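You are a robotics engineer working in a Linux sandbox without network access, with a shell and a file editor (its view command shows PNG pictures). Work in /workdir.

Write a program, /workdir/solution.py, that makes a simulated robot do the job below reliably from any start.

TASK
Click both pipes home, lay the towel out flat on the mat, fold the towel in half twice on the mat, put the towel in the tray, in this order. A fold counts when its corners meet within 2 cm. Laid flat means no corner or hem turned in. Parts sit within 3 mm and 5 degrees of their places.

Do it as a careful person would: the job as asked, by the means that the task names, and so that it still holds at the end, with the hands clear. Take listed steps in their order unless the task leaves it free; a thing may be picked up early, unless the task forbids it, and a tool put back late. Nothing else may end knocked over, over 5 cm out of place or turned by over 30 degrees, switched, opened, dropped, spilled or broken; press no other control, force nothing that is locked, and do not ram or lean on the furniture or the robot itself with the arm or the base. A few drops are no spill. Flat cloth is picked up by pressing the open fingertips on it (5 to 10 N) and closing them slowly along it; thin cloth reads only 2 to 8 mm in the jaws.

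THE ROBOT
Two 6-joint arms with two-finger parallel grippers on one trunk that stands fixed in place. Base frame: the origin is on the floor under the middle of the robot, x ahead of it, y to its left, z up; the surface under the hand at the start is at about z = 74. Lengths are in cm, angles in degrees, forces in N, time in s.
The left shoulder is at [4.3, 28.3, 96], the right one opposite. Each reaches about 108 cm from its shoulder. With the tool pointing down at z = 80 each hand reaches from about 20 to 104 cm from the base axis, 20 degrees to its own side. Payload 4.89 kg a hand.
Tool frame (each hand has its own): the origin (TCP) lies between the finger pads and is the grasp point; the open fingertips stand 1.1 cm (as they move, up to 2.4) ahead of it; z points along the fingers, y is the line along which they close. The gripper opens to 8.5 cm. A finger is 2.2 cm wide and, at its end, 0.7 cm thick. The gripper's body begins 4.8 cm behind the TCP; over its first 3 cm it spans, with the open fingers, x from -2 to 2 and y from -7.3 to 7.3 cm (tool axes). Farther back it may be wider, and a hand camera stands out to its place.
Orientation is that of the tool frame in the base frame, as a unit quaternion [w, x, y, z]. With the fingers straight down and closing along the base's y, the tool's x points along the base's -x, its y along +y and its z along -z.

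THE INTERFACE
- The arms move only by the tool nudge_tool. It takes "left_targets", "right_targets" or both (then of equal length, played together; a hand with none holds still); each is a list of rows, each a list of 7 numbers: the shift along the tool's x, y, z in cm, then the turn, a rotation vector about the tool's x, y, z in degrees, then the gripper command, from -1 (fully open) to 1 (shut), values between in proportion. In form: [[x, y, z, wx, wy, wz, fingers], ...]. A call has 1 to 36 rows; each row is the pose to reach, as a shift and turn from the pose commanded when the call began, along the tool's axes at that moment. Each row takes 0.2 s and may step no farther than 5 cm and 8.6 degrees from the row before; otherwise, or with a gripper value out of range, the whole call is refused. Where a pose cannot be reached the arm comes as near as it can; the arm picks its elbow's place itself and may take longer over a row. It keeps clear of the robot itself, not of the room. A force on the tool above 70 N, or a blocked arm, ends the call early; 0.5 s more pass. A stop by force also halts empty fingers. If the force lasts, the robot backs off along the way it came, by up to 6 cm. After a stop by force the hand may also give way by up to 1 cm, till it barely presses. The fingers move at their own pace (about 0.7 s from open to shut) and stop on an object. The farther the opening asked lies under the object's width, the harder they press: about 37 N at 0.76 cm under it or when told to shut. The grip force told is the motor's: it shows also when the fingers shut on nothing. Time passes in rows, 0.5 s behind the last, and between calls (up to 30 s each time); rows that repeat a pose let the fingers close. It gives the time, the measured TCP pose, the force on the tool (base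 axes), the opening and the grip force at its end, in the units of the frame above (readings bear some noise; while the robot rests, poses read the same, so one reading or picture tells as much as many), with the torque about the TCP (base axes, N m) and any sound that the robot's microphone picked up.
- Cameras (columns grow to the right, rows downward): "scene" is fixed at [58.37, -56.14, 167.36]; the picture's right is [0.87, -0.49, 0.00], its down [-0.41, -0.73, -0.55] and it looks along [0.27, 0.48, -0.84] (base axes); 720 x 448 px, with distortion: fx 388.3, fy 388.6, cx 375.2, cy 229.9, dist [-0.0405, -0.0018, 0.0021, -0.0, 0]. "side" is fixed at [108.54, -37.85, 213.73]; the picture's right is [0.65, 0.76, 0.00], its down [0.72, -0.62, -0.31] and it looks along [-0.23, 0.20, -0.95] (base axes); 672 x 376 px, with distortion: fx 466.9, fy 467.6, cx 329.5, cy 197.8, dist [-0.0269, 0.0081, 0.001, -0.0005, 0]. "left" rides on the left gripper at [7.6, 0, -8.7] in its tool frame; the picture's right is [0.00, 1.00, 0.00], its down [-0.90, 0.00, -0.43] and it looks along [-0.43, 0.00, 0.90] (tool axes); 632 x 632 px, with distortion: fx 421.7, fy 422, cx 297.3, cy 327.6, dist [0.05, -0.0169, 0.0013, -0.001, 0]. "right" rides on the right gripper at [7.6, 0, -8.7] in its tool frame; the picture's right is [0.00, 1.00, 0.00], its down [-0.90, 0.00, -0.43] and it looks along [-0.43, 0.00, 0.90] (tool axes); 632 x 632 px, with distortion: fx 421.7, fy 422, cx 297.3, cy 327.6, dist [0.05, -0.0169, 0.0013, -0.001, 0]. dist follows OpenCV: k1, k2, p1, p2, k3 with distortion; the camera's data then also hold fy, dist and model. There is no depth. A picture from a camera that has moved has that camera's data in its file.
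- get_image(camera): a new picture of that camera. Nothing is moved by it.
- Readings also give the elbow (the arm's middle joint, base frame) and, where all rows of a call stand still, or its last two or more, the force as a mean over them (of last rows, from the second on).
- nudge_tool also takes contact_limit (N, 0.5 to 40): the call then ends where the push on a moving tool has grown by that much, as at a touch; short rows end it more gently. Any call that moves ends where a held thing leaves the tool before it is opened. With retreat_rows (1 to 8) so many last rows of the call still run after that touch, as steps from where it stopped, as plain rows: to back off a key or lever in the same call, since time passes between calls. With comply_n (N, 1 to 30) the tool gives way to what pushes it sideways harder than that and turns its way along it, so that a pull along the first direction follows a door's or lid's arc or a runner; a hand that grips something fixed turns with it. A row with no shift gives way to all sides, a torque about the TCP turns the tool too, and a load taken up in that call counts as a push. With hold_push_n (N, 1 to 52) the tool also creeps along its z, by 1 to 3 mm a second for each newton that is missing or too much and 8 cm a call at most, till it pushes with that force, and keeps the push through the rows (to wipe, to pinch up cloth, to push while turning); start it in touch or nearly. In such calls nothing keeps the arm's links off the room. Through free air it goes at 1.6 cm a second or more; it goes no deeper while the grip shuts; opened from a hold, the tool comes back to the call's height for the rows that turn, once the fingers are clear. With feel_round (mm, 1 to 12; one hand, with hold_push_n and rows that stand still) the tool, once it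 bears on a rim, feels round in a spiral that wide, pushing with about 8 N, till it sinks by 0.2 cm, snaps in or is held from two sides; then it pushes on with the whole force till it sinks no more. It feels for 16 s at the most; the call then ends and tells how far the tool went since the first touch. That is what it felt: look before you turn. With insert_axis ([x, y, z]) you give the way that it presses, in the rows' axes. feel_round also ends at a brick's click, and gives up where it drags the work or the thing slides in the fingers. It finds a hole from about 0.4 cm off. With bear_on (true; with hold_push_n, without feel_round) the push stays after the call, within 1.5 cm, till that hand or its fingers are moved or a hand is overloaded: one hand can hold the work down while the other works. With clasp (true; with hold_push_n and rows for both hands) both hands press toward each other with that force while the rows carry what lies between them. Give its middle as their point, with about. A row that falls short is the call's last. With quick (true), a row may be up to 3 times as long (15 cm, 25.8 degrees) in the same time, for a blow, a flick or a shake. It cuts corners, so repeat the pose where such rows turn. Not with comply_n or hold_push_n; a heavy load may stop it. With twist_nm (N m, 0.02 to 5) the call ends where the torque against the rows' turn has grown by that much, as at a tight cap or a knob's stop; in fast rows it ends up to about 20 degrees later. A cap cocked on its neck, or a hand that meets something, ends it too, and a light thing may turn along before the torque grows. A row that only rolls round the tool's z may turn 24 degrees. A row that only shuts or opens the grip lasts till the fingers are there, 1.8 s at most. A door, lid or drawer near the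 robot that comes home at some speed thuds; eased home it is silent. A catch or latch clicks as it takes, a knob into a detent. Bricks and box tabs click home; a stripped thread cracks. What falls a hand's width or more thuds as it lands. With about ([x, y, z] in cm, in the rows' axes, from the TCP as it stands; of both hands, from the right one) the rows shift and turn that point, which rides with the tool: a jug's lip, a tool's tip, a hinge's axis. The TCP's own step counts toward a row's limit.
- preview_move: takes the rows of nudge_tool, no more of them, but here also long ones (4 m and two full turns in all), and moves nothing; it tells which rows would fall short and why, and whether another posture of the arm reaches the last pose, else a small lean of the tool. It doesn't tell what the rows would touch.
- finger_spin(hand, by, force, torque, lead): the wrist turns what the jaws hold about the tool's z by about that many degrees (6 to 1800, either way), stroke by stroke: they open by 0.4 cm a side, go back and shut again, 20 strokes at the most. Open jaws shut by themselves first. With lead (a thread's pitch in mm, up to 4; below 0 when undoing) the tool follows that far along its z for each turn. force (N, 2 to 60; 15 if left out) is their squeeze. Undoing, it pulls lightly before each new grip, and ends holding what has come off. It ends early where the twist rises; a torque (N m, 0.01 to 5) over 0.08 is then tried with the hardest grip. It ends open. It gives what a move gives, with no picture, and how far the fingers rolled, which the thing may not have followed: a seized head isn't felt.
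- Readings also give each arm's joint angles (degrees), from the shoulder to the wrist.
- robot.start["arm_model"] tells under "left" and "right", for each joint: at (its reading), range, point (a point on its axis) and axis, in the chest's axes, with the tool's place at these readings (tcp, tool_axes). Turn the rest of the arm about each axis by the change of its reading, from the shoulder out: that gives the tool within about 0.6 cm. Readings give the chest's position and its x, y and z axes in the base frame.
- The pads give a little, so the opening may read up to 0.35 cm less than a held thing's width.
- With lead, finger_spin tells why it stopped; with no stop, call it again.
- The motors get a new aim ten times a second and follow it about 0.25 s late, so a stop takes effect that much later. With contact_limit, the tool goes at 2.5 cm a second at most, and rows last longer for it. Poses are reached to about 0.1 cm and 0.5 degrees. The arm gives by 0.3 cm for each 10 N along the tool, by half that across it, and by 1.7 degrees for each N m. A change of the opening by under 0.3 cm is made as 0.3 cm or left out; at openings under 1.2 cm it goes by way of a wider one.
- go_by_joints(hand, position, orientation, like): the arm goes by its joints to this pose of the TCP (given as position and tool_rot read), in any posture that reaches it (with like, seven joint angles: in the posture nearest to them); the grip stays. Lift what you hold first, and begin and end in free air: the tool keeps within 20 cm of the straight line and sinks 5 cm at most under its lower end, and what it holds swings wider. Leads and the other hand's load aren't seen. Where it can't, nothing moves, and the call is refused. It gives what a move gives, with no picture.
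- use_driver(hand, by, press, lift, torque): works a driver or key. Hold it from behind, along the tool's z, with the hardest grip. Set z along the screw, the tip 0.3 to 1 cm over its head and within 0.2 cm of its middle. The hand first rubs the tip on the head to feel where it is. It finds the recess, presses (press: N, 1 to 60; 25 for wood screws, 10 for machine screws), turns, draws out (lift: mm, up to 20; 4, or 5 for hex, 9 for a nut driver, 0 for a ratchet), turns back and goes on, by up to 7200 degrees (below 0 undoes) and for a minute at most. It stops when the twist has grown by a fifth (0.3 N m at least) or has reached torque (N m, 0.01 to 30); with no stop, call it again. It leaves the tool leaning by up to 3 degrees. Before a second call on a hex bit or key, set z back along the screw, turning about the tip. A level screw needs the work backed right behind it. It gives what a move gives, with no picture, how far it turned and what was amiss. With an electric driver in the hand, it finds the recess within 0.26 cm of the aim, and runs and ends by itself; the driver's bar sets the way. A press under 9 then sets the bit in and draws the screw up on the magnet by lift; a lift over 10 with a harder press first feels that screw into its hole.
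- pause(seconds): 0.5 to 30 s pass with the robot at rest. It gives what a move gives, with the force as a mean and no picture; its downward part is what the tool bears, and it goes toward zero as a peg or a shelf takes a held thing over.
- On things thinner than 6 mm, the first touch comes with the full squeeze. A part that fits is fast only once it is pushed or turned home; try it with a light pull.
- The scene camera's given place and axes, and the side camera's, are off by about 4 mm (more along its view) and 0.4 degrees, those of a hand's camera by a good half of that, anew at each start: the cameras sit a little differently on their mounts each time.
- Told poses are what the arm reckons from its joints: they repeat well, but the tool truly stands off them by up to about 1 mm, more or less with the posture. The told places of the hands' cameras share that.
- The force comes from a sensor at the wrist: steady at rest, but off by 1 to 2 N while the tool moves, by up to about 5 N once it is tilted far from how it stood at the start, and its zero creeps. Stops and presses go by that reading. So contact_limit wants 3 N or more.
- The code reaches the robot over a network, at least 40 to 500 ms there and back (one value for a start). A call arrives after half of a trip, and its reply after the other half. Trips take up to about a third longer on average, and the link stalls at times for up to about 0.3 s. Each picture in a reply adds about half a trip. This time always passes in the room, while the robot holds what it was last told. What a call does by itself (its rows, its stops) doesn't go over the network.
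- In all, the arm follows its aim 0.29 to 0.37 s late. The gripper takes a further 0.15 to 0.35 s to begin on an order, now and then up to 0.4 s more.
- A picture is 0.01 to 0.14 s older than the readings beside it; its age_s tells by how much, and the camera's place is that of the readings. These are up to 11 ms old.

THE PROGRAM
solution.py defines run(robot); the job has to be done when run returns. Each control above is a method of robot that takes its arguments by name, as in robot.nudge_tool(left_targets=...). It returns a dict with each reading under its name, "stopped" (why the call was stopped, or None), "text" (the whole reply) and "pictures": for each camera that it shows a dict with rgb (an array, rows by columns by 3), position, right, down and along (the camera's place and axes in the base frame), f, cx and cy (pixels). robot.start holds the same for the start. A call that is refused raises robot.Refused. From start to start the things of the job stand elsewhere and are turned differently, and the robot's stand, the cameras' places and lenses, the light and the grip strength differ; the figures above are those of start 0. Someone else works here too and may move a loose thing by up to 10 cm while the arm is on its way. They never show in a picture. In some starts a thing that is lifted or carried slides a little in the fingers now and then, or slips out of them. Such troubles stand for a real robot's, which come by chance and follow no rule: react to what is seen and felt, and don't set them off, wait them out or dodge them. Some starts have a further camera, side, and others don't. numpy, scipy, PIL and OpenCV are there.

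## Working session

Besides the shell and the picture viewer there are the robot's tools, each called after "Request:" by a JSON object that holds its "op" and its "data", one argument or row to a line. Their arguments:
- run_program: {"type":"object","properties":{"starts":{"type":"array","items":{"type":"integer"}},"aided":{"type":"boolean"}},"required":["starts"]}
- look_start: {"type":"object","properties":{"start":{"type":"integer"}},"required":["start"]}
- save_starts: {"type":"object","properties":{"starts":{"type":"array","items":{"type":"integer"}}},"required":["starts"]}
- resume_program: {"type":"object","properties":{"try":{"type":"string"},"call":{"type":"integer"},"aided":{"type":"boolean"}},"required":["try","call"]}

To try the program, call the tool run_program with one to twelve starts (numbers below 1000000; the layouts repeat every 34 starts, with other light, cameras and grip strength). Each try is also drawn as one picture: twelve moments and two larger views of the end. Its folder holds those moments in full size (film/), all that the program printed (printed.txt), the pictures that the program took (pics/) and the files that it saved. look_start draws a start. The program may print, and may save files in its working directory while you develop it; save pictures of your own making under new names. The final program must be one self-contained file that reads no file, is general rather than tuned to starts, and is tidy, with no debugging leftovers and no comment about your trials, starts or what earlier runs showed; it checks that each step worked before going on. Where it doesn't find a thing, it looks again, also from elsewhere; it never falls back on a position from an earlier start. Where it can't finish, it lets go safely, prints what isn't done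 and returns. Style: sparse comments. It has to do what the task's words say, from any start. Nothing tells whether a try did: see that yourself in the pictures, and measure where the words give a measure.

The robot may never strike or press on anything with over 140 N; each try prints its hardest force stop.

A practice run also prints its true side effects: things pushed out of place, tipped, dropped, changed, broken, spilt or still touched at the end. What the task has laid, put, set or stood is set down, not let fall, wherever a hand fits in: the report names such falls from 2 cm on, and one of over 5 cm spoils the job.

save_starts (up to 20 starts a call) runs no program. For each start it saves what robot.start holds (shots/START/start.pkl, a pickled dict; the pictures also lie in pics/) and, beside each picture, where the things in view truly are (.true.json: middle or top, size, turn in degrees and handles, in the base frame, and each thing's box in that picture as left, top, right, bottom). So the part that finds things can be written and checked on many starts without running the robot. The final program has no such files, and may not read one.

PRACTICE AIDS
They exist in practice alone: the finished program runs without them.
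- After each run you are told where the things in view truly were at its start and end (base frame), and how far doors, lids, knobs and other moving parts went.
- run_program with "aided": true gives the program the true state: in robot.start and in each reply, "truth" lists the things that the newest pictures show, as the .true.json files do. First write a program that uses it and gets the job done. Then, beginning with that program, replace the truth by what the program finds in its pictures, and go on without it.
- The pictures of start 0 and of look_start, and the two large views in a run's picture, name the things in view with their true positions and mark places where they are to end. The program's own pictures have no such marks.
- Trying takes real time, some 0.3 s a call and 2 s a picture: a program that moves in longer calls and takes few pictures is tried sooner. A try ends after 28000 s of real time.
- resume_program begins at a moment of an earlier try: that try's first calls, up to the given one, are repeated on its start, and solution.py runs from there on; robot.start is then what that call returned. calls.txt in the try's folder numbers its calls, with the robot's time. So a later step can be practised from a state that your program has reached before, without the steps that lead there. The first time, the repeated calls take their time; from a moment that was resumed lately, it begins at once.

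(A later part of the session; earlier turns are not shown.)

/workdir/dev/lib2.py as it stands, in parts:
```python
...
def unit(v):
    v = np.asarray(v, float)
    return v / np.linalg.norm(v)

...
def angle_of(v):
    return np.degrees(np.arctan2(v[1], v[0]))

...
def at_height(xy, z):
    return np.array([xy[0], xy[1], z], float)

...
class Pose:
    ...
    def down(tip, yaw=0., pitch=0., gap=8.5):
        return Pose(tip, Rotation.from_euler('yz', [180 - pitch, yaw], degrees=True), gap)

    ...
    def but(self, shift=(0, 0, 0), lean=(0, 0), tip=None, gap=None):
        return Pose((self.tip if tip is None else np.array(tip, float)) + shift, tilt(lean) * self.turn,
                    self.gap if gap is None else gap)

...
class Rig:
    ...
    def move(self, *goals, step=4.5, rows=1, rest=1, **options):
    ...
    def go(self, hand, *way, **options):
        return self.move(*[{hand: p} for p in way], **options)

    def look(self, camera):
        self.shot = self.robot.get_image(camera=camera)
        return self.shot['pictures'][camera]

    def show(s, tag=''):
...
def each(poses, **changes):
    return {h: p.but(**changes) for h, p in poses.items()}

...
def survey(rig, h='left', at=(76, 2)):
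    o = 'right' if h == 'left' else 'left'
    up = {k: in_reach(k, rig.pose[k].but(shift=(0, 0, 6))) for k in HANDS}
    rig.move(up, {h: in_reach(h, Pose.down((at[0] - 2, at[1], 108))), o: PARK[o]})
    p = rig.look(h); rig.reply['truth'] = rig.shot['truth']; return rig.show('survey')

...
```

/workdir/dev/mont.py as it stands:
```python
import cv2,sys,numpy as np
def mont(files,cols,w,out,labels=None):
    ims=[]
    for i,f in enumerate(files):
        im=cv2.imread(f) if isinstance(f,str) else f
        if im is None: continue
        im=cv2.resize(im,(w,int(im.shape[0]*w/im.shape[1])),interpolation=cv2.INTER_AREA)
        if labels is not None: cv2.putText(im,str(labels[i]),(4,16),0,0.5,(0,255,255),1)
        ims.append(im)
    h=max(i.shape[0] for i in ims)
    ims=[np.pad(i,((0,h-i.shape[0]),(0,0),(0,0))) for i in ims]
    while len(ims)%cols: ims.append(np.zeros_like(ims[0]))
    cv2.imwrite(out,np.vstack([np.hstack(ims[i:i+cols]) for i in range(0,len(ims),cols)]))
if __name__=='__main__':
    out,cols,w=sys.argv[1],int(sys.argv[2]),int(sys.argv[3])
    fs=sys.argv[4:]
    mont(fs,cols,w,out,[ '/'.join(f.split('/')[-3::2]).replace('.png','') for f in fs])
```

View /workdir/dev/m.png

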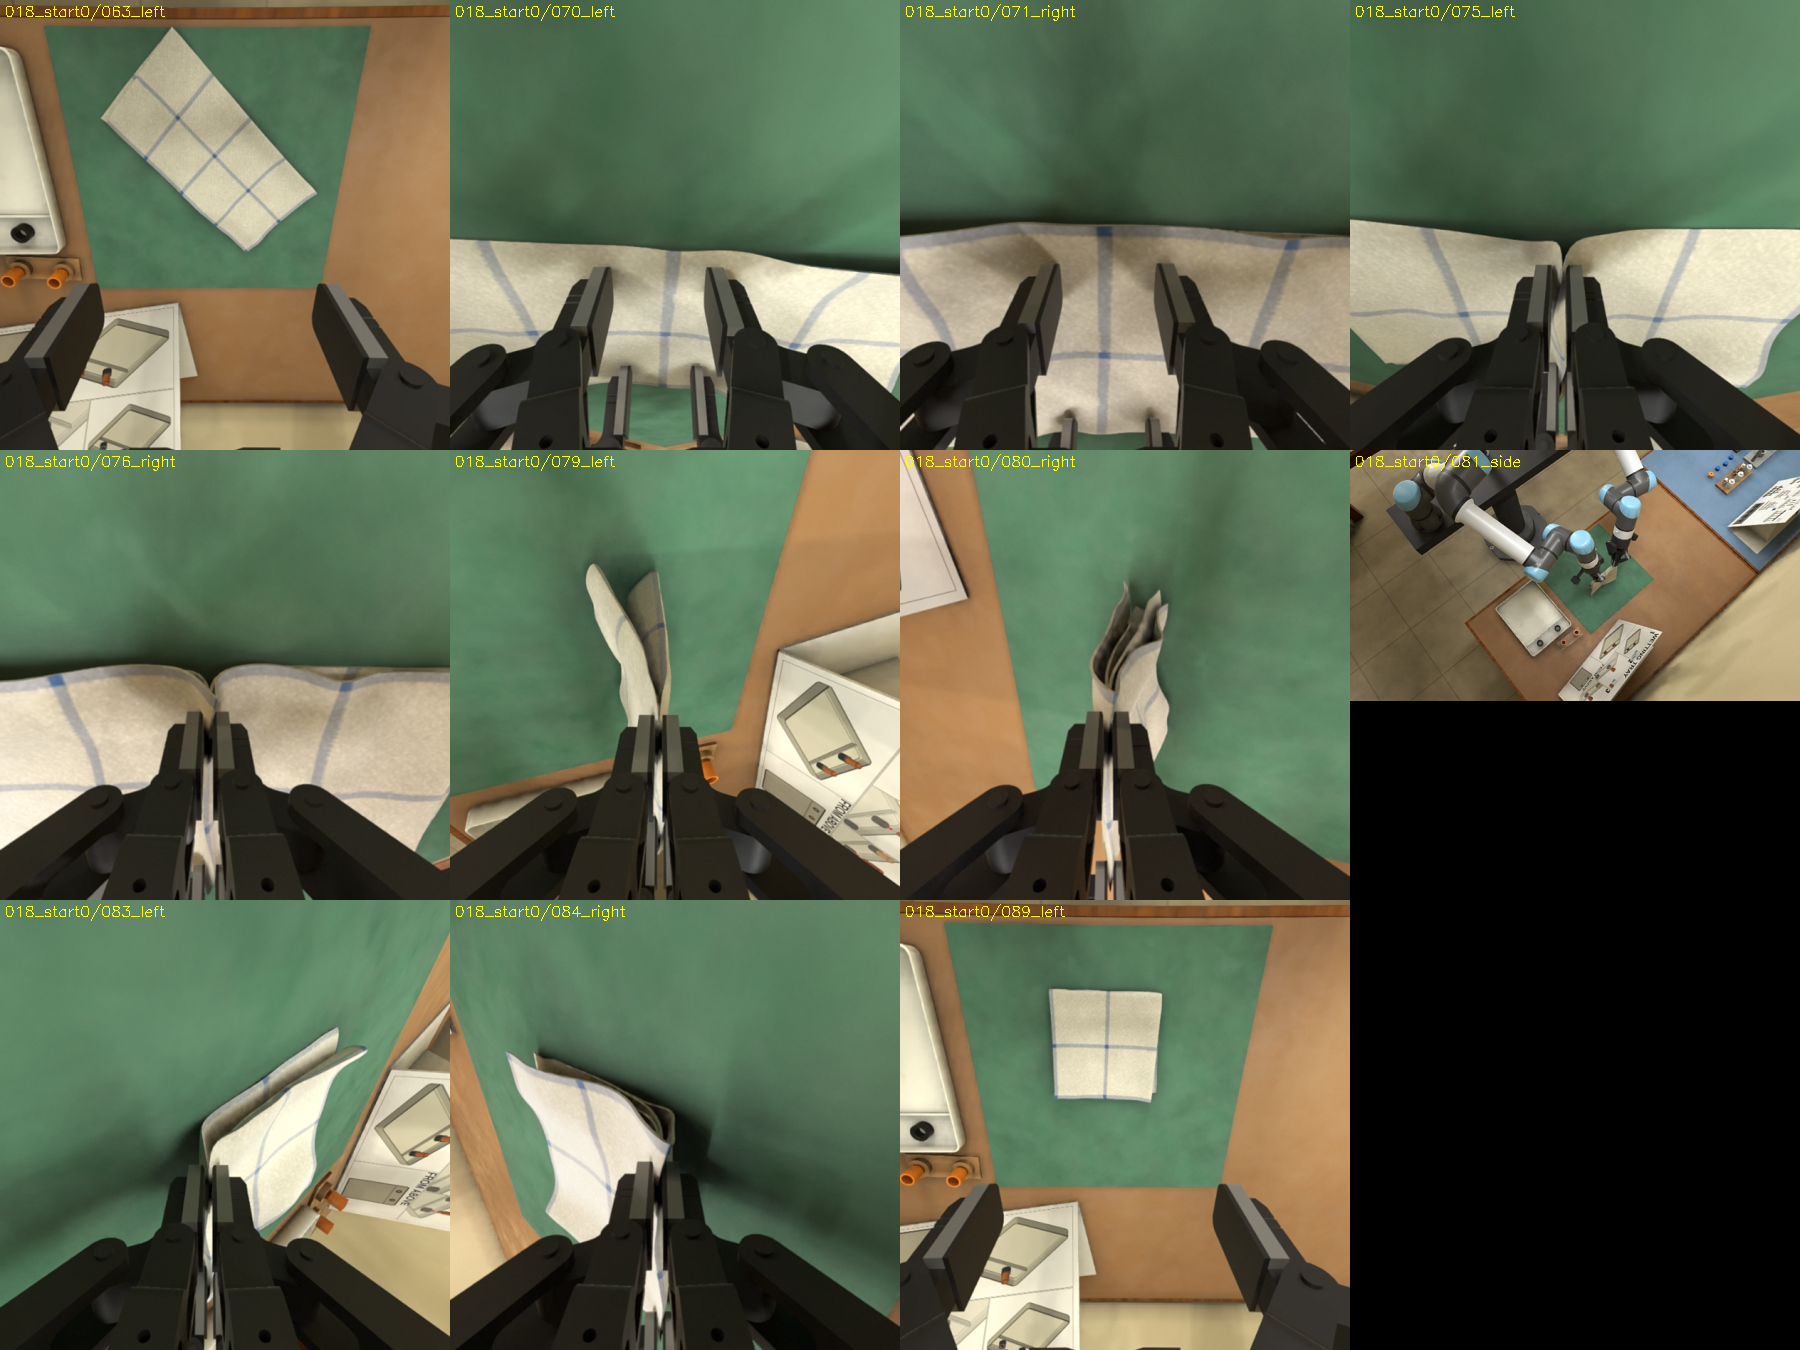

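```bash
cd /workdir; ls runs/012_start0/pics/*.png runs/009_start0/pics/*.png; cat runs/009_start0/printed.txt | head -20; python3 dev/mont.py dev/m.png 4 450 runs/009_start0/pics/*.png runs/012_start0/pics/*.png
```

```text
runs/009_start0/pics/000_left.png
runs/009_start0/pics/000_right.png
runs/009_start0/pics/000_scene.png
runs/009_start0/pics/000_side.png
runs/009_start0/pics/006_left.png
runs/009_start0/pics/010_left.png
runs/009_start0/pics/015_right.png
runs/009_start0/pics/019_right.png
runs/009_start0/pics/020_side.png
runs/009_start0/pics/023_side.png
runs/009_start0/pics/024_scene.png
runs/009_start0/pics/025_right.png
runs/009_start0/pics/026_left.png
runs/009_start0/pics/029_side.png
runs/009_start0/pics/030_scene.png
runs/009_start0/pics/031_right.png
runs/009_start0/pics/032_left.png
runs/009_start0/pics/034_side.png
runs/009_start0/pics/035_right.png
runs/009_start0/pics/036_left.png
runs/009_start0/pics/039_side.png
runs/009_start0/pics/040_left.png
runs/012_start0/pics/028_left.png
runs/012_start0/pics/029_right.png
runs/012_start0/pics/031_left.png
runs/012_start0/pics/032_right.png
runs/012_start0/pics/036_left.png
STOPPED stopped in row 10 (left hand): the force on the tool changed by as much as was asked; the commanded pose now lies on the row's line, as far along as the tool got
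press t 8.8 | l [68.04, 35.81, 76.51] F[-0.5, 0.7, 6.1] w2.64 g0.5 | r [74.96, 5.02, 92.19] F[0.7, -0.5, -0.4] w8.52 g0.1 
[68.05454765 35.80568799 74.11004796]
closed t 12.1 | l [68.02, 35.81, 76.56] F[0.4, -1.0, 6.4] w0.19 g27.5 | r [74.96, 5.02, 92.19] F[0.8, -0.6, -0.5] w8.52 g0.1 
lifted t 13.5 | l [67.93, 35.86, 77.72] F[-0.5, 0.0, -0.5] w0.19 g27.7 | r [74.97, 5.03, 92.18] F[0.6, -0.4, -0.5] w8.52 g0.1 
STOPPED stopped in row 10 (right hand): the force on the tool changed by as much as was asked; the commanded pose now lies on the row's line, as far along as the tool got
press t 19.7 | l [67.92, 35.79, 77.76] F[-0.1, 0.0, -0.4] w0.19 g27.7 | r [77.65, 22.29, 76.93] F[0.1, -1.2, 7.9] w2.69 g1.0 
[78.67962365 22.27852969 74.7621108 ]
closed t 23.6 | l [67.92, 35.79, 77.76] F[-0.1, -0.1, -0.5] w0.19 g27.6 | r [77.71, 22.32, 76.97] F[0.3, -1.5, 6.7] w0.17 g36.4 
lifted t 25.1 | l [67.94, 35.8, 77.74] F[-0.1, 0.1, -0.1] w0.19 g27.8 | r [77.69, 22.28, 79.57] F[0.9, -0.5, -0.6] w0.17 g37.2 
 TOWEL [[74.4, 43.0, 74.2], [81.9, 38.4, 74.1], [79.6, 22.1, 76.4], [67.5, 36.7, 75.2]] top 79.8 open 0.32
 t 30.8 | l [65.97, 14.62, 110.44] F[-0.1, -0.8, -0.4] w0.19 g27.6 | r [65.84, -11.13, 110.44] F[0.2, 0.8, -0.4] w0.17 g36.5 
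  resync right [-0.16  0.17  0.04]
20.654396533966064
 TOWEL [[65.9, 19.3, 81.8], [67.1, -8.0, 80.0], [65.4, -11.9, 107.1], [65.9, 15.6, 107.9]] top 109.2 open 0.09
 t 38.3 | l [92.0, 15.02, 77.57] F[-0.4, -3.8, 1.3] w0.19 g26.5 | r [91.93, -11.76, 77.38] F[0.5, 2.6, 0.4] w0.17 g36.6 
  resync left [ 0.   -0.18  0.17]
48.95665764808655
 TOWEL [[67.7, 20.8, 74.4], [64.2, -8.1, 74.4], [91.6, -12.6, 74.4], [91.9, 15.9, 75.1]] top 76.5 open 0.89
 TOWEL [[67.6, 20.7, 74.4], [64.4, -8.1, 74.4], [90.7, -12.6, 74.4], [92.8, 15.3, 76.3]] top 76.4 open 0.94
```

View /workdir/dev/m.png

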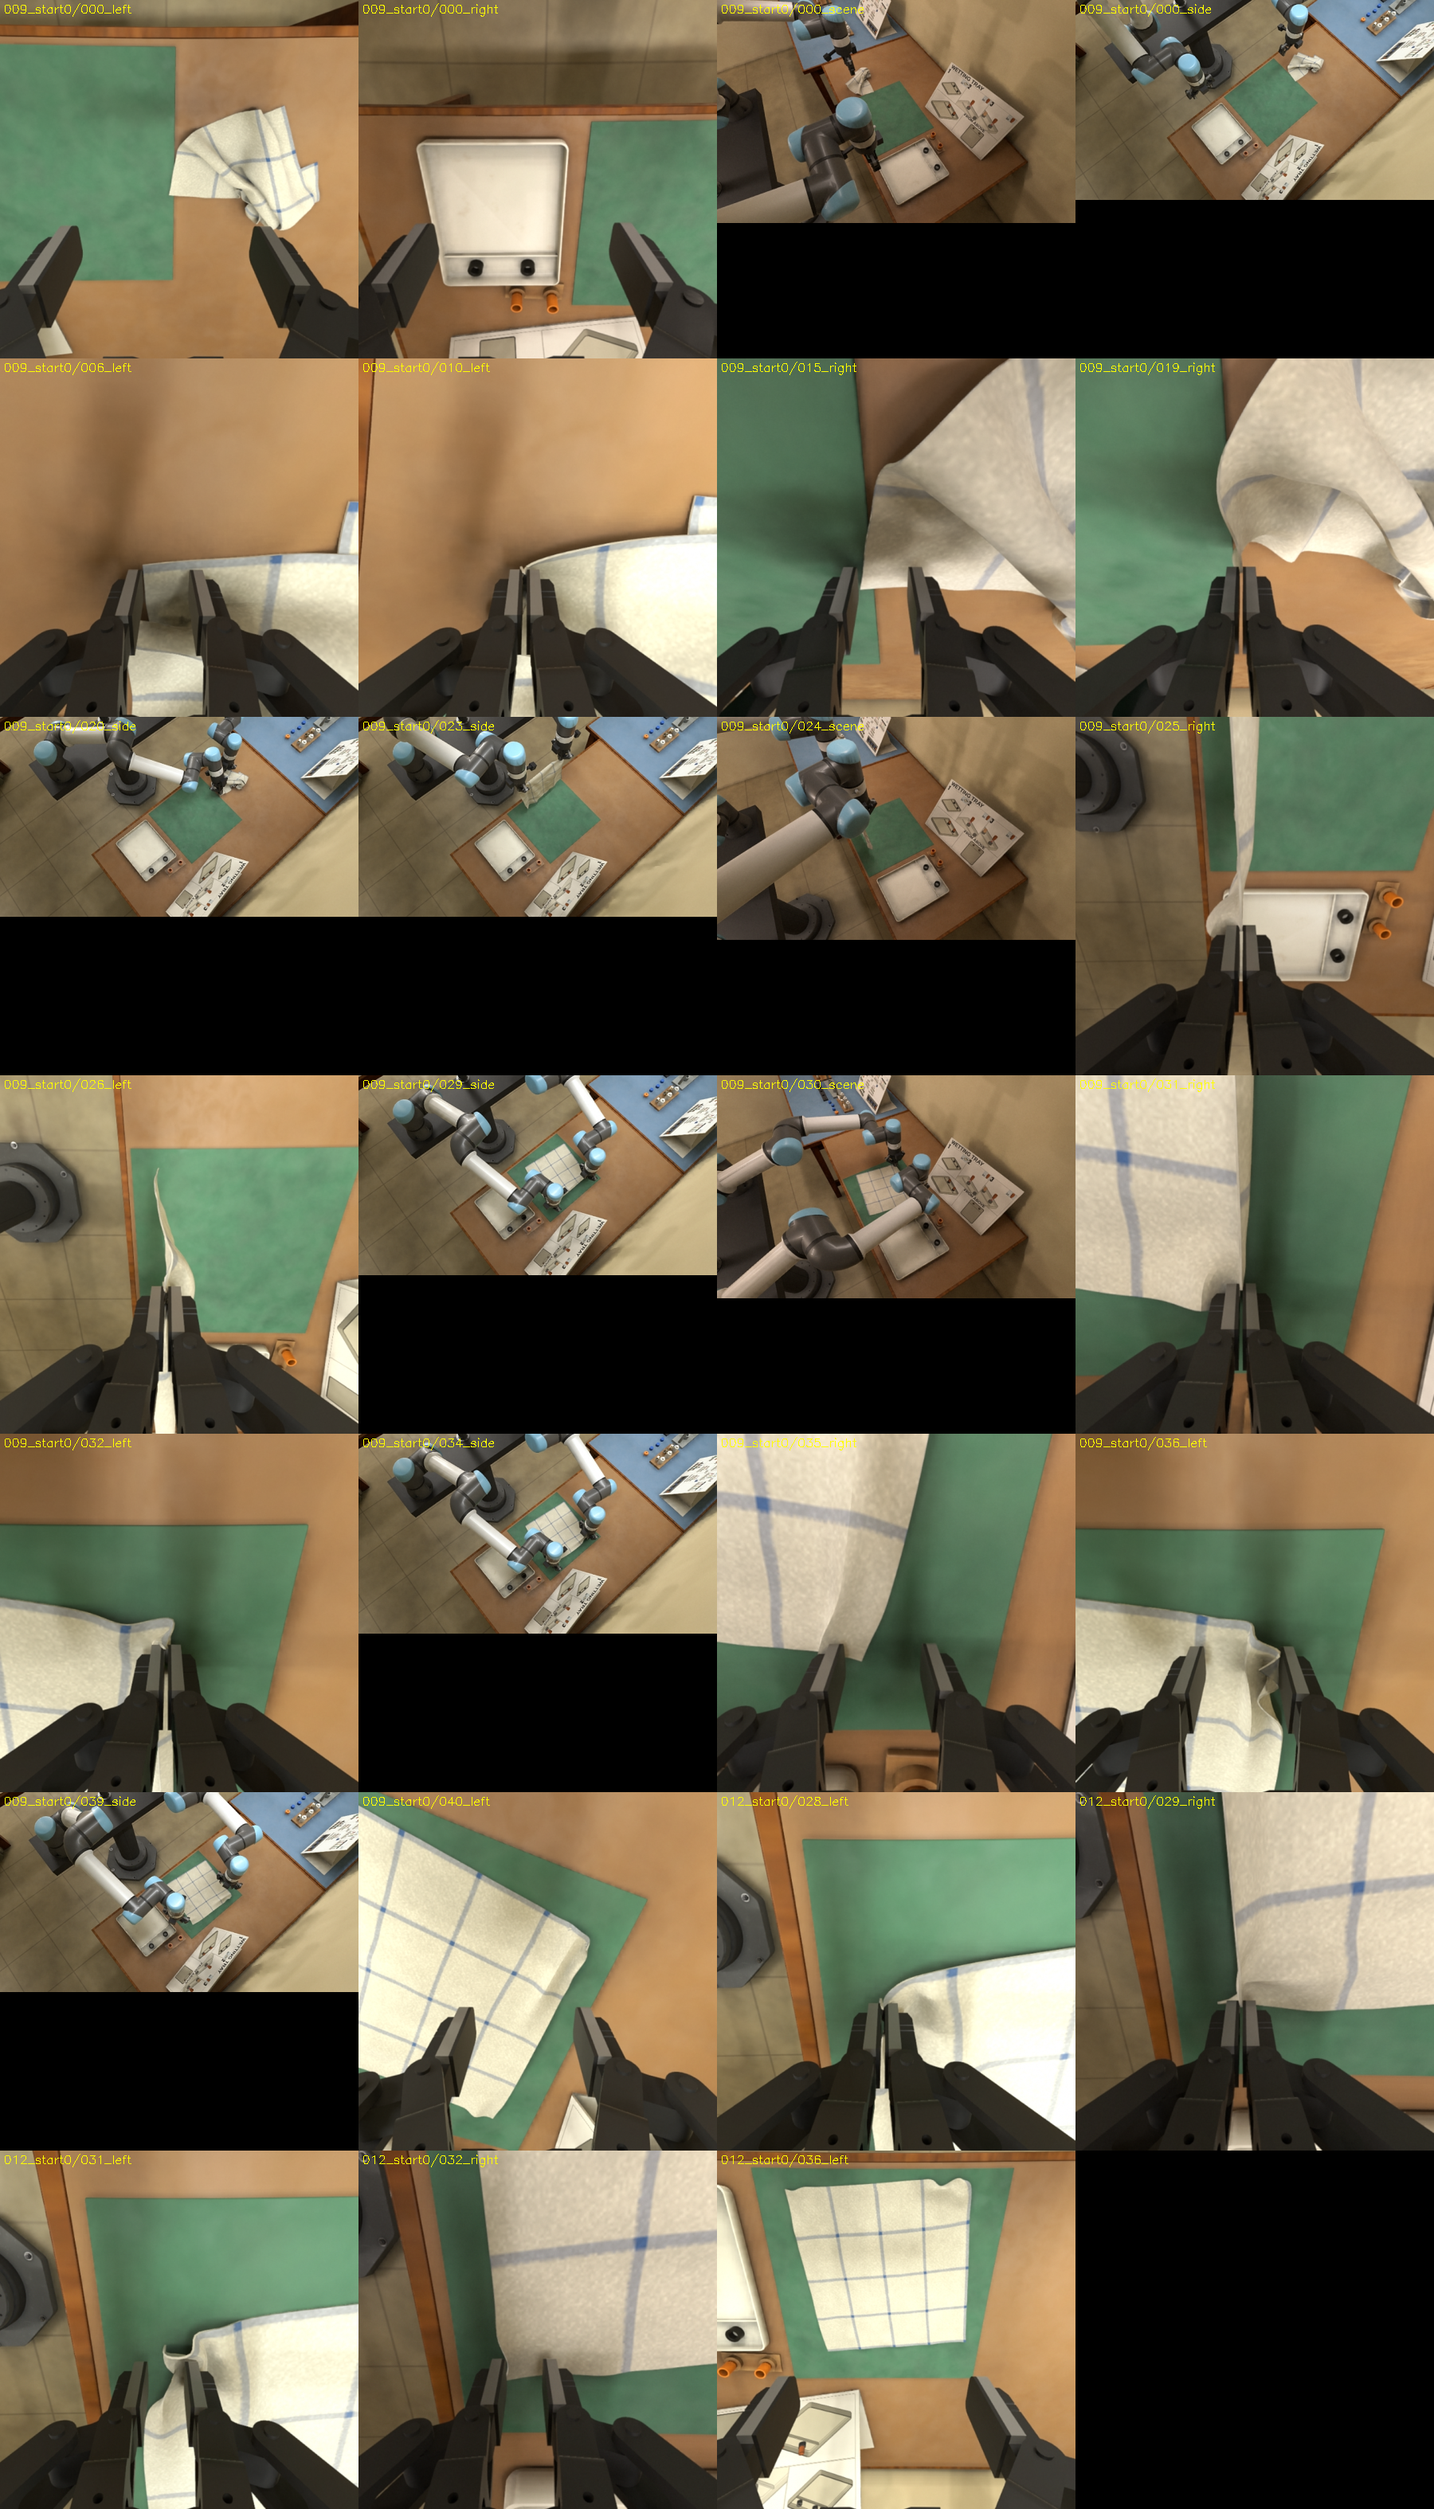

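```bash
cd /workdir; cat > dev/e16.py <<'EOF'
def closeup(rig,h,xy):
    rig.go(h,Pose.down(at_height(xy,84),0,0,8.5)); rig.look(h)
def run(robot):
    rig = Rig(robot)
    C=rig.show()[:,:2]
    m=C.mean(0); d=unit(C[3]-m)
    closeup(rig,'left',C[3]+(4,0))
    hold=Pose.down(at_height(m-d*2,74.4),90,10,0)
    a=Pose.down(at_height(C[3]-d*7,74.4),angle_of(-d),0,0)
    plan={'left':a,'right':hold}
    rig.move(each(plan,shift=(0,0,8)),each(plan,shift=(0,0,1.5)))
    rig.go('right',hold.but(shift=(0,0,-1)),step=.5,rest=0,contact_limit=4)
    rig.go('right',rig.pose['right'],rows=3,rest=0,hold_push_n=10,bear_on=True)
    rig.show('held')
    for k in range(2):
        rig.go('left',a.but(shift=(0,0,1.5)))
        rig.go('left',a.but(shift=(0,0,-1)),step=.5,rest=0,contact_limit=3)
        rig.go('left',rig.pose['left'],rows=2,rest=0,hold_push_n=3)
        rig.show('touch')
        for i in range(2):
            rig.go('left',rig.pose['left'].but(shift=at_height(d*5,0)),step=1,rest=0,hold_push_n=3)
            rig.show('swept'); rig.look('left')
        rig.go('left',rig.pose['left'].but(shift=(0,0,4)))
        rig.show('up'); rig.look('left')
    rig.move(each(rig.pose,shift=(0,0,5)))
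    closeup(rig,'left',C[3]+(4,0))
    survey(rig)
EOF
cat dev/lib2.py dev/e16.py > solution.py
```

```text
(no output)
```

Request:
{"op": "resume_program", "data": {
  "try": "012_start0",
  "call": 26,
  "aided": true
}}

```text
start 0: the program ran to its end; ended at 82 s after 28 calls; force stops 0; side effects: none; picture: runs/019_start0/film.png
truly, at the start (base frame, cm): overflow pipe middle [94.2, -23.0, 76.6], turned 177.0 degrees; overflow pipe middle [93.8, -30.0, 76.6], turned 177.0 degrees; towel middle [77.6, 34.7, 75.7], its own corners [[74.4, 43.0, 74.1], [81.9, 38.4, 74.1], [79.9, 20.9, 74.5], [66.4, 36.3, 74.2]], 32% lying open; mat top [79.0, 1.7, 74.3], turned -90.0 degrees; wet tray top [73.1, -32.8, 74.4], turned -90.0 degrees; tray middle [76.0, -32.8, 75.4], turned -90.0 degrees; pipe holder middle [94.0, -26.5, 74.8], turned -93.0 degrees
truly, at the end (base frame, cm): overflow pipe middle [94.2, -23.0, 76.6], turned 177.0 degrees; overflow pipe middle [93.8, -30.0, 76.6], turned 177.0 degrees; towel middle [74.0, 3.3, 74.8], its own corners [[83.0, 20.3, 74.7], [90.0, -7.8, 74.4], [60.6, -9.4, 74.7], [58.8, 9.0, 74.1]], 81% lying open; mat top [79.0, 1.7, 74.3], turned -90.0 degrees; wet tray top [73.1, -32.8, 74.4], turned -90.0 degrees; tray middle [76.0, -32.8, 75.4], turned -90.0 degrees; pipe holder middle [94.0, -26.5, 74.8], turned -93.0 degrees
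, 29.3, 27.7, 28.4, 41.9, 38.9]
touch t 59.9 | l [66.41, 9.76, 74.41] F[-0.3, 0.3, 3.3] w0.0 | r [77.43, 1.21, 74.61] F[1.0, -1.9, 9.8] w0.0 
      TOWEL [[89.1, 18.7, 74.7], [91.4, -10.2, 74.4], [62.3, -13.5, 74.8], [61.1, 14.2, 74.5]] top 75.7 open 0.98 D [29.0, 29.3, 27.7, 28.4, 41.9, 38.9]
swept t 61.7 | l [62.66, 12.81, 74.42] F[2.3, -2.4, 2.8] w0.0 | r [77.44, 1.28, 74.61] F[-1.3, -0.6, 10.1] w0.0 
      TOWEL [[86.8, 19.0, 74.8], [90.5, -9.3, 74.4], [61.6, -11.4, 74.9], [59.6, 16.1, 74.4]] top 76.0 open 0.93 D [28.5, 29.0, 27.6, 27.4, 39.5, 40.0]
swept t 63.6 | l [59.12, 15.71, 74.42] F[13.6, -10.8, -0.3] w0.0 | r [77.07, 1.7, 74.63] F[-10.5, 8.1, 11.9] w0.0 
      TOWEL [[83.5, 19.0, 74.8], [89.0, -8.1, 74.4], [60.0, -7.1, 74.9], [57.2, 18.6, 73.6]] top 76.7 open 0.81 D [27.7, 29.0, 25.9, 26.3, 35.1, 41.5]
up t 64.9 | l [59.01, 15.76, 78.21] F[11.7, -9.7, -3.3] w0.0 | r [77.08, 1.68, 74.65] F[-10.1, 8.1, 12.1] w0.0 
      TOWEL [[82.9, 19.4, 74.8], [88.8, -7.9, 74.4], [59.7, -6.6, 74.9], [56.4, 17.3, 75.8]] top 78.7 open 0.8 D [27.9, 29.1, 24.1, 26.6, 34.8, 41.1]
   miss left [-0.52  0.35 -0.41]
touch t 69.4 | l [66.44, 9.94, 74.41] F[0.4, -0.6, 3.5] w0.0 | r [77.44, 1.34, 74.62] F[-0.6, 1.7, 9.8] w0.0 
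      TOWEL [[85.0, 19.8, 74.7], [90.3, -8.8, 74.4], [61.0, -10.0, 74.8], [59.6, 14.2, 74.4]] top 77.1 open 0.87 D [29.1, 29.3, 24.2, 26.0, 38.3, 38.4]
swept t 71.2 | l [62.57, 12.99, 74.41] F[3.0, -2.8, 2.6] w0.0 | r [77.43, 1.35, 74.62] F[-1.0, 1.8, 9.9] w0.0 
      TOWEL [[85.3, 19.0, 74.8], [90.4, -8.3, 74.4], [61.3, -10.7, 74.8], [58.1, 15.5, 74.1]] top 75.9 open 0.89 D [27.8, 29.2, 26.4, 27.4, 38.2, 40.1]
swept t 73.1 | l [58.73, 16.0, 74.4] F[6.0, -6.3, 1.8] w0.0 | r [77.31, 1.44, 74.62] F[-4.1, 3.6, 10.9] w0.0 
      TOWEL [[83.7, 18.7, 74.8], [90.0, -7.6, 74.4], [61.0, -9.7, 74.9], [55.7, 16.8, 74.7]] top 76.6 open 0.85 D [27.0, 29.1, 27.0, 28.1, 36.4, 42.1]
   miss left [-0.22  0.18 -0.12]
up t 74.4 | l [58.51, 16.18, 78.28] F[-0.4, -0.6, -0.4] w0.0 | r [77.41, 1.34, 74.63] F[-0.7, 0.7, 9.3] w0.0 
      TOWEL [[83.0, 20.3, 74.7], [90.0, -7.8, 74.4], [60.6, -9.2, 74.8], [60.7, 9.7, 74.4]] top 77.5 open 0.79 D [29.0, 29.4, 18.9, 24.7, 37.0, 34.1]
   miss right [-0.07  0.04 -0.51]
survey t 82.2 | l [74.03, 1.83, 107.92] F[-0.2, 0.0, -0.6] w8.52 | r [63.89, -35.97, 97.98] F[0.4, 0.3, 0.3] w8.52 
      TOWEL [[83.0, 20.3, 74.7], [90.0, -7.8, 74.4], [60.6, -9.4, 74.7], [58.8, 9.0, 74.1]] top 77.6 open 0.81 D [29.0, 29.4, 18.5, 26.7, 37.2, 35.4]
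```

```bash
cd /workdir; d=$(ls -d runs/* | tail -1); cat $d/printed.txt; python3 dev/mont.py dev/m.png 4 450 $d/pics/*.png
```

```text
 t 46.4 | l [74.08, 2.0, 107.99] F[0.0, -0.8, -0.3] w8.47 | r [64.03, -36.12, 98.11] F[0.7, -0.2, -0.4] w8.52 
      TOWEL [[89.1, 18.7, 74.7], [91.4, -10.2, 74.4], [62.3, -13.5, 74.8], [61.1, 14.2, 74.5]] top 75.7 open 0.98 D [29.0, 29.3, 27.7, 28.4, 41.9, 38.9]
held t 55.9 | l [66.41, 9.78, 75.92] F[0.2, 0.1, 0.1] w0.0 | r [77.43, 1.21, 74.61] F[0.8, -2.0, 9.7] w0.0 
      TOWEL [[89.1, 18.7, 74.7], [91.4, -10.2, 74.4], [62.3, -13.5, 74.8], [61.1, 14.2, 74.5]] top 75.7 open 0.98 D [29.0, 29.3, 27.7, 28.4, 41.9, 38.9]
touch t 59.9 | l [66.41, 9.76, 74.41] F[-0.3, 0.3, 3.3] w0.0 | r [77.43, 1.21, 74.61] F[1.0, -1.9, 9.8] w0.0 
      TOWEL [[89.1, 18.7, 74.7], [91.4, -10.2, 74.4], [62.3, -13.5, 74.8], [61.1, 14.2, 74.5]] top 75.7 open 0.98 D [29.0, 29.3, 27.7, 28.4, 41.9, 38.9]
swept t 61.7 | l [62.66, 12.81, 74.42] F[2.3, -2.4, 2.8] w0.0 | r [77.44, 1.28, 74.61] F[-1.3, -0.6, 10.1] w0.0 
      TOWEL [[86.8, 19.0, 74.8], [90.5, -9.3, 74.4], [61.6, -11.4, 74.9], [59.6, 16.1, 74.4]] top 76.0 open 0.93 D [28.5, 29.0, 27.6, 27.4, 39.5, 40.0]
swept t 63.6 | l [59.12, 15.71, 74.42] F[13.6, -10.8, -0.3] w0.0 | r [77.07, 1.7, 74.63] F[-10.5, 8.1, 11.9] w0.0 
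      TOWEL [[83.5, 19.0, 74.8], [89.0, -8.1, 74.4], [60.0, -7.1, 74.9], [57.2, 18.6, 73.6]] top 76.7 open 0.81 D [27.7, 29.0, 25.9, 26.3, 35.1, 41.5]
up t 64.9 | l [59.01, 15.76, 78.21] F[11.7, -9.7, -3.3] w0.0 | r [77.08, 1.68, 74.65] F[-10.1, 8.1, 12.1] w0.0 
      TOWEL [[82.9, 19.4, 74.8], [88.8, -7.9, 74.4], [59.7, -6.6, 74.9], [56.4, 17.3, 75.8]] top 78.7 open 0.8 D [27.9, 29.1, 24.1, 26.6, 34.8, 41.1]
   miss left [-0.52  0.35 -0.41]
touch t 69.4 | l [66.44, 9.94, 74.41] F[0.4, -0.6, 3.5] w0.0 | r [77.44, 1.34, 74.62] F[-0.6, 1.7, 9.8] w0.0 
      TOWEL [[85.0, 19.8, 74.7], [90.3, -8.8, 74.4], [61.0, -10.0, 74.8], [59.6, 14.2, 74.4]] top 77.1 open 0.87 D [29.1, 29.3, 24.2, 26.0, 38.3, 38.4]
swept t 71.2 | l [62.57, 12.99, 74.41] F[3.0, -2.8, 2.6] w0.0 | r [77.43, 1.35, 74.62] F[-1.0, 1.8, 9.9] w0.0 
      TOWEL [[85.3, 19.0, 74.8], [90.4, -8.3, 74.4], [61.3, -10.7, 74.8], [58.1, 15.5, 74.1]] top 75.9 open 0.89 D [27.8, 29.2, 26.4, 27.4, 38.2, 40.1]
swept t 73.1 | l [58.73, 16.0, 74.4] F[6.0, -6.3, 1.8] w0.0 | r [77.31, 1.44, 74.62] F[-4.1, 3.6, 10.9] w0.0 
      TOWEL [[83.7, 18.7, 74.8], [90.0, -7.6, 74.4], [61.0, -9.7, 74.9], [55.7, 16.8, 74.7]] top 76.6 open 0.85 D [27.0, 29.1, 27.0, 28.1, 36.4, 42.1]
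   miss left [-0.22  0.18 -0.12]
up t 74.4 | l [58.51, 16.18, 78.28] F[-0.4, -0.6, -0.4] w0.0 | r [77.41, 1.34, 74.63] F[-0.7, 0.7, 9.3] w0.0 
      TOWEL [[83.0, 20.3, 74.7], [90.0, -7.8, 74.4], [60.6, -9.2, 74.8], [60.7, 9.7, 74.4]] top 77.5 open 0.79 D [29.0, 29.4, 18.9, 24.7, 37.0, 34.1]
   miss right [-0.07  0.04 -0.51]
survey t 82.2 | l [74.03, 1.83, 107.92] F[-0.2, 0.0, -0.6] w8.52 | r [63.89, -35.97, 97.98] F[0.4, 0.3, 0.3] w8.52 
      TOWEL [[83.0, 20.3, 74.7], [90.0, -7.8, 74.4], [60.6, -9.4, 74.7], [58.8, 9.0, 74.1]] top 77.6 open 0.81 D [29.0, 29.4, 18.5, 26.7, 37.2, 35.4]
```

View /workdir/dev/m.png

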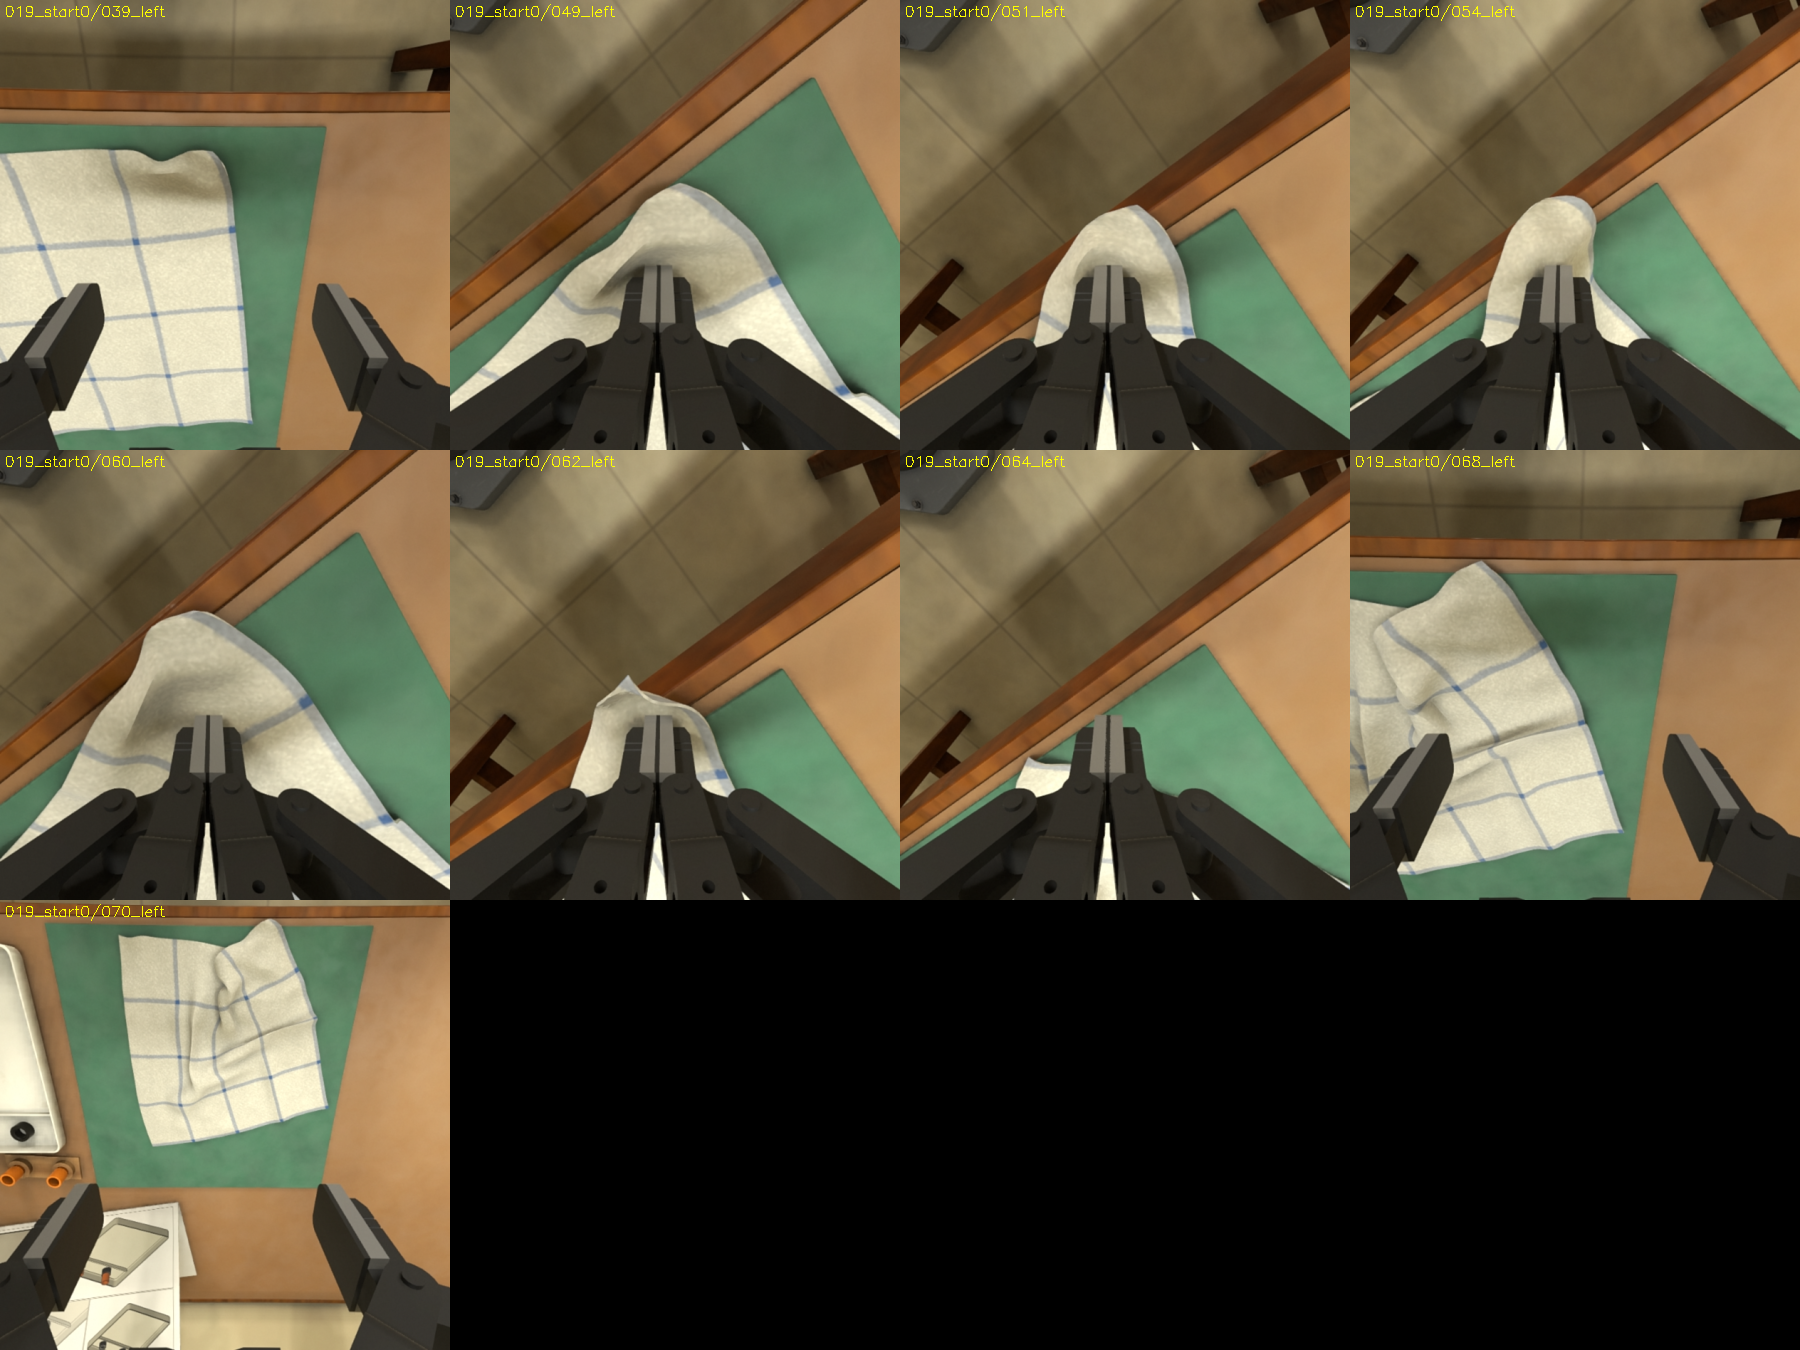

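```bash
cd /workdir; grep -E "TEST|pinched|TOWEL" runs/013_start0/printed.txt | cut -c1-150 | head -50; python3 dev/mont.py dev/m.png 5 360 runs/013_start0/pics/*.png
```

```text
      TOWEL [[89.1, 18.7, 74.7], [91.4, -10.2, 74.4], [62.3, -13.5, 74.8], [61.1, 14.2, 74.5]] top 75.7 open 0.98
TEST 0 (2.6, 0, 1, 7, 0, 0)
pinched right at z 74.45 w0 0.0 t 63.8 | l [63.78, 37.95, 97.94] F[-0.1, -0.3, -0.3] w8.47 | r [87.71, -9.15, 77.42] F[0.1, -0.4, -0.5] w0.0 
      TOWEL [[89.4, 18.6, 74.7], [91.9, -10.2, 74.5], [64.0, -14.7, 74.9], [61.1, 13.7, 74.8]] top 75.9 open 0.97
      TOWEL [[89.4, 18.6, 74.7], [91.9, -10.2, 74.5], [64.0, -14.7, 74.9], [61.1, 13.7, 74.8]] top 75.9 open 0.97
TEST 1 (2.4, -0.5, 1, 7, 0, 0)
pinched right at z 74.44 w0 0.19 t 76.0 | l [63.78, 37.95, 97.94] F[0.3, 0.1, -0.3] w8.47 | r [82.92, -10.91, 77.46] F[0.7, -0.5, -0.4] w0.19 
      TOWEL [[90.5, 17.2, 74.7], [90.0, -12.2, 74.4], [65.0, -16.0, 74.8], [62.0, 12.4, 74.6]] top 78.9 open 0.94
      TOWEL [[90.5, 17.2, 74.7], [92.9, -11.7, 74.5], [65.0, -15.9, 74.8], [62.0, 12.4, 74.6]] top 75.7 open 0.98
TEST 2 (2.0, 0.4, 7, 7, 0, 0)
pinched right at z 74.48 w0 0.17 t 93.9 | l [63.78, 37.95, 97.94] F[-0.5, 0.2, -0.3] w8.47 | r [78.33, -12.48, 77.46] F[0.3, -0.6, -0.3] w0.0 
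      TOWEL [[90.5, 17.2, 74.7], [92.9, -11.7, 74.5], [65.0, -16.0, 74.8], [62.0, 12.4, 74.6]] top 75.7 open 0.98
      TOWEL [[90.5, 17.2, 74.7], [92.9, -11.7, 74.5], [65.0, -16.0, 74.8], [62.0, 12.4, 74.6]] top 75.7 open 0.98
TEST 3 (1.5, 0.7, 1, 7, 0, 0)
pinched right at z 74.49 w0 0.0 t 106.3 | l [63.78, 37.95, 97.94] F[-0.8, 0.2, -0.1] w8.47 | r [72.93, -13.3, 77.41] F[0.5, -0.3, -0.5] w0.0 
      TOWEL [[90.5, 17.2, 74.7], [93.0, -11.7, 74.5], [65.0, -16.1, 74.8], [62.0, 12.4, 74.7]] top 75.7 open 0.98
      TOWEL [[90.5, 17.2, 74.7], [93.0, -11.7, 74.5], [65.0, -16.1, 74.8], [62.0, 12.4, 74.7]] top 75.7 open 0.98
TEST 4 (3.0, 0.7, 1, 7, 0, 0)
pinched left at z 74.39 w0 0.29 t 126.8 | l [87.35, 14.6, 77.31] F[0.1, -0.4, -1.2] w0.24 | r [63.94, -35.92, 98.06] F[0.6, -0.2, 0.2] w8.52 
      TOWEL [[90.1, 16.1, 77.7], [93.8, -10.7, 74.5], [65.5, -15.7, 74.8], [62.7, 12.9, 74.6]] top 78.5 open 0.94
      TOWEL [[90.6, 17.2, 74.9], [93.8, -10.7, 74.5], [65.5, -15.7, 74.8], [62.6, 12.8, 74.7]] top 75.8 open 0.97
TEST 5 (2.4, -0.5, 1, 7, 5, 0)
pinched left at z 74.53 w0 0.0 t 139.6 | l [81.86, 15.12, 77.37] F[-0.2, -0.2, -0.8] w0.0 | r [63.94, -35.91, 98.06] F[0.4, -0.5, 0.1] w8.52 
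      TOWEL [[90.6, 17.4, 74.8], [93.8, -10.7, 74.5], [65.5, -15.7, 74.8], [62.6, 12.8, 74.7]] top 75.8 open 0.97
      TOWEL [[90.6, 17.4, 74.8], [93.8, -10.7, 74.5], [65.5, -15.7, 74.8], [62.6, 12.8, 74.7]] top 75.8 open 0.97
TEST 6 (2.4, -0.5, 1, 7, -10, 0)
pinched left at z 74.66 w0 0.0 t 151.7 | l [76.4, 14.25, 77.4] F[-0.2, -0.9, -1.0] w0.0 | r [63.94, -35.91, 98.06] F[0.4, -0.6, 0.1] w8.52 
      TOWEL [[90.6, 18.5, 74.7], [93.7, -10.1, 74.5], [65.4, -14.8, 74.8], [62.3, 13.6, 74.5]] top 75.7 open 0.98
      TOWEL [[90.6, 18.5, 74.7], [93.7, -10.1, 74.5], [65.4, -14.8, 74.8], [62.3, 13.6, 74.5]] top 75.7 open 0.98
TEST 7 (2.4, 0.3, 1, 7, 0, 30)
pinched left at z 74.86 w0 0.72 t 164.8 | l [71.19, 13.62, 77.81] F[-1.0, -0.6, -1.3] w0.24 | r [63.94, -35.91, 98.06] F[0.7, -0.5, 0.6] w8.52 
      TOWEL [[90.0, 19.5, 74.6], [92.3, -9.4, 74.5], [63.5, -12.4, 74.7], [64.8, 15.8, 74.4]] top 78.4 open 0.92
      TOWEL [[90.2, 19.4, 74.7], [92.3, -9.5, 74.5], [63.6, -12.4, 74.8], [62.7, 15.8, 74.4]] top 75.6 open 0.97
      TOWEL [[90.2, 19.4, 74.7], [92.3, -9.5, 74.5], [63.6, -12.4, 74.8], [62.7, 15.8, 74.4]] top 75.6 open 0.97
```

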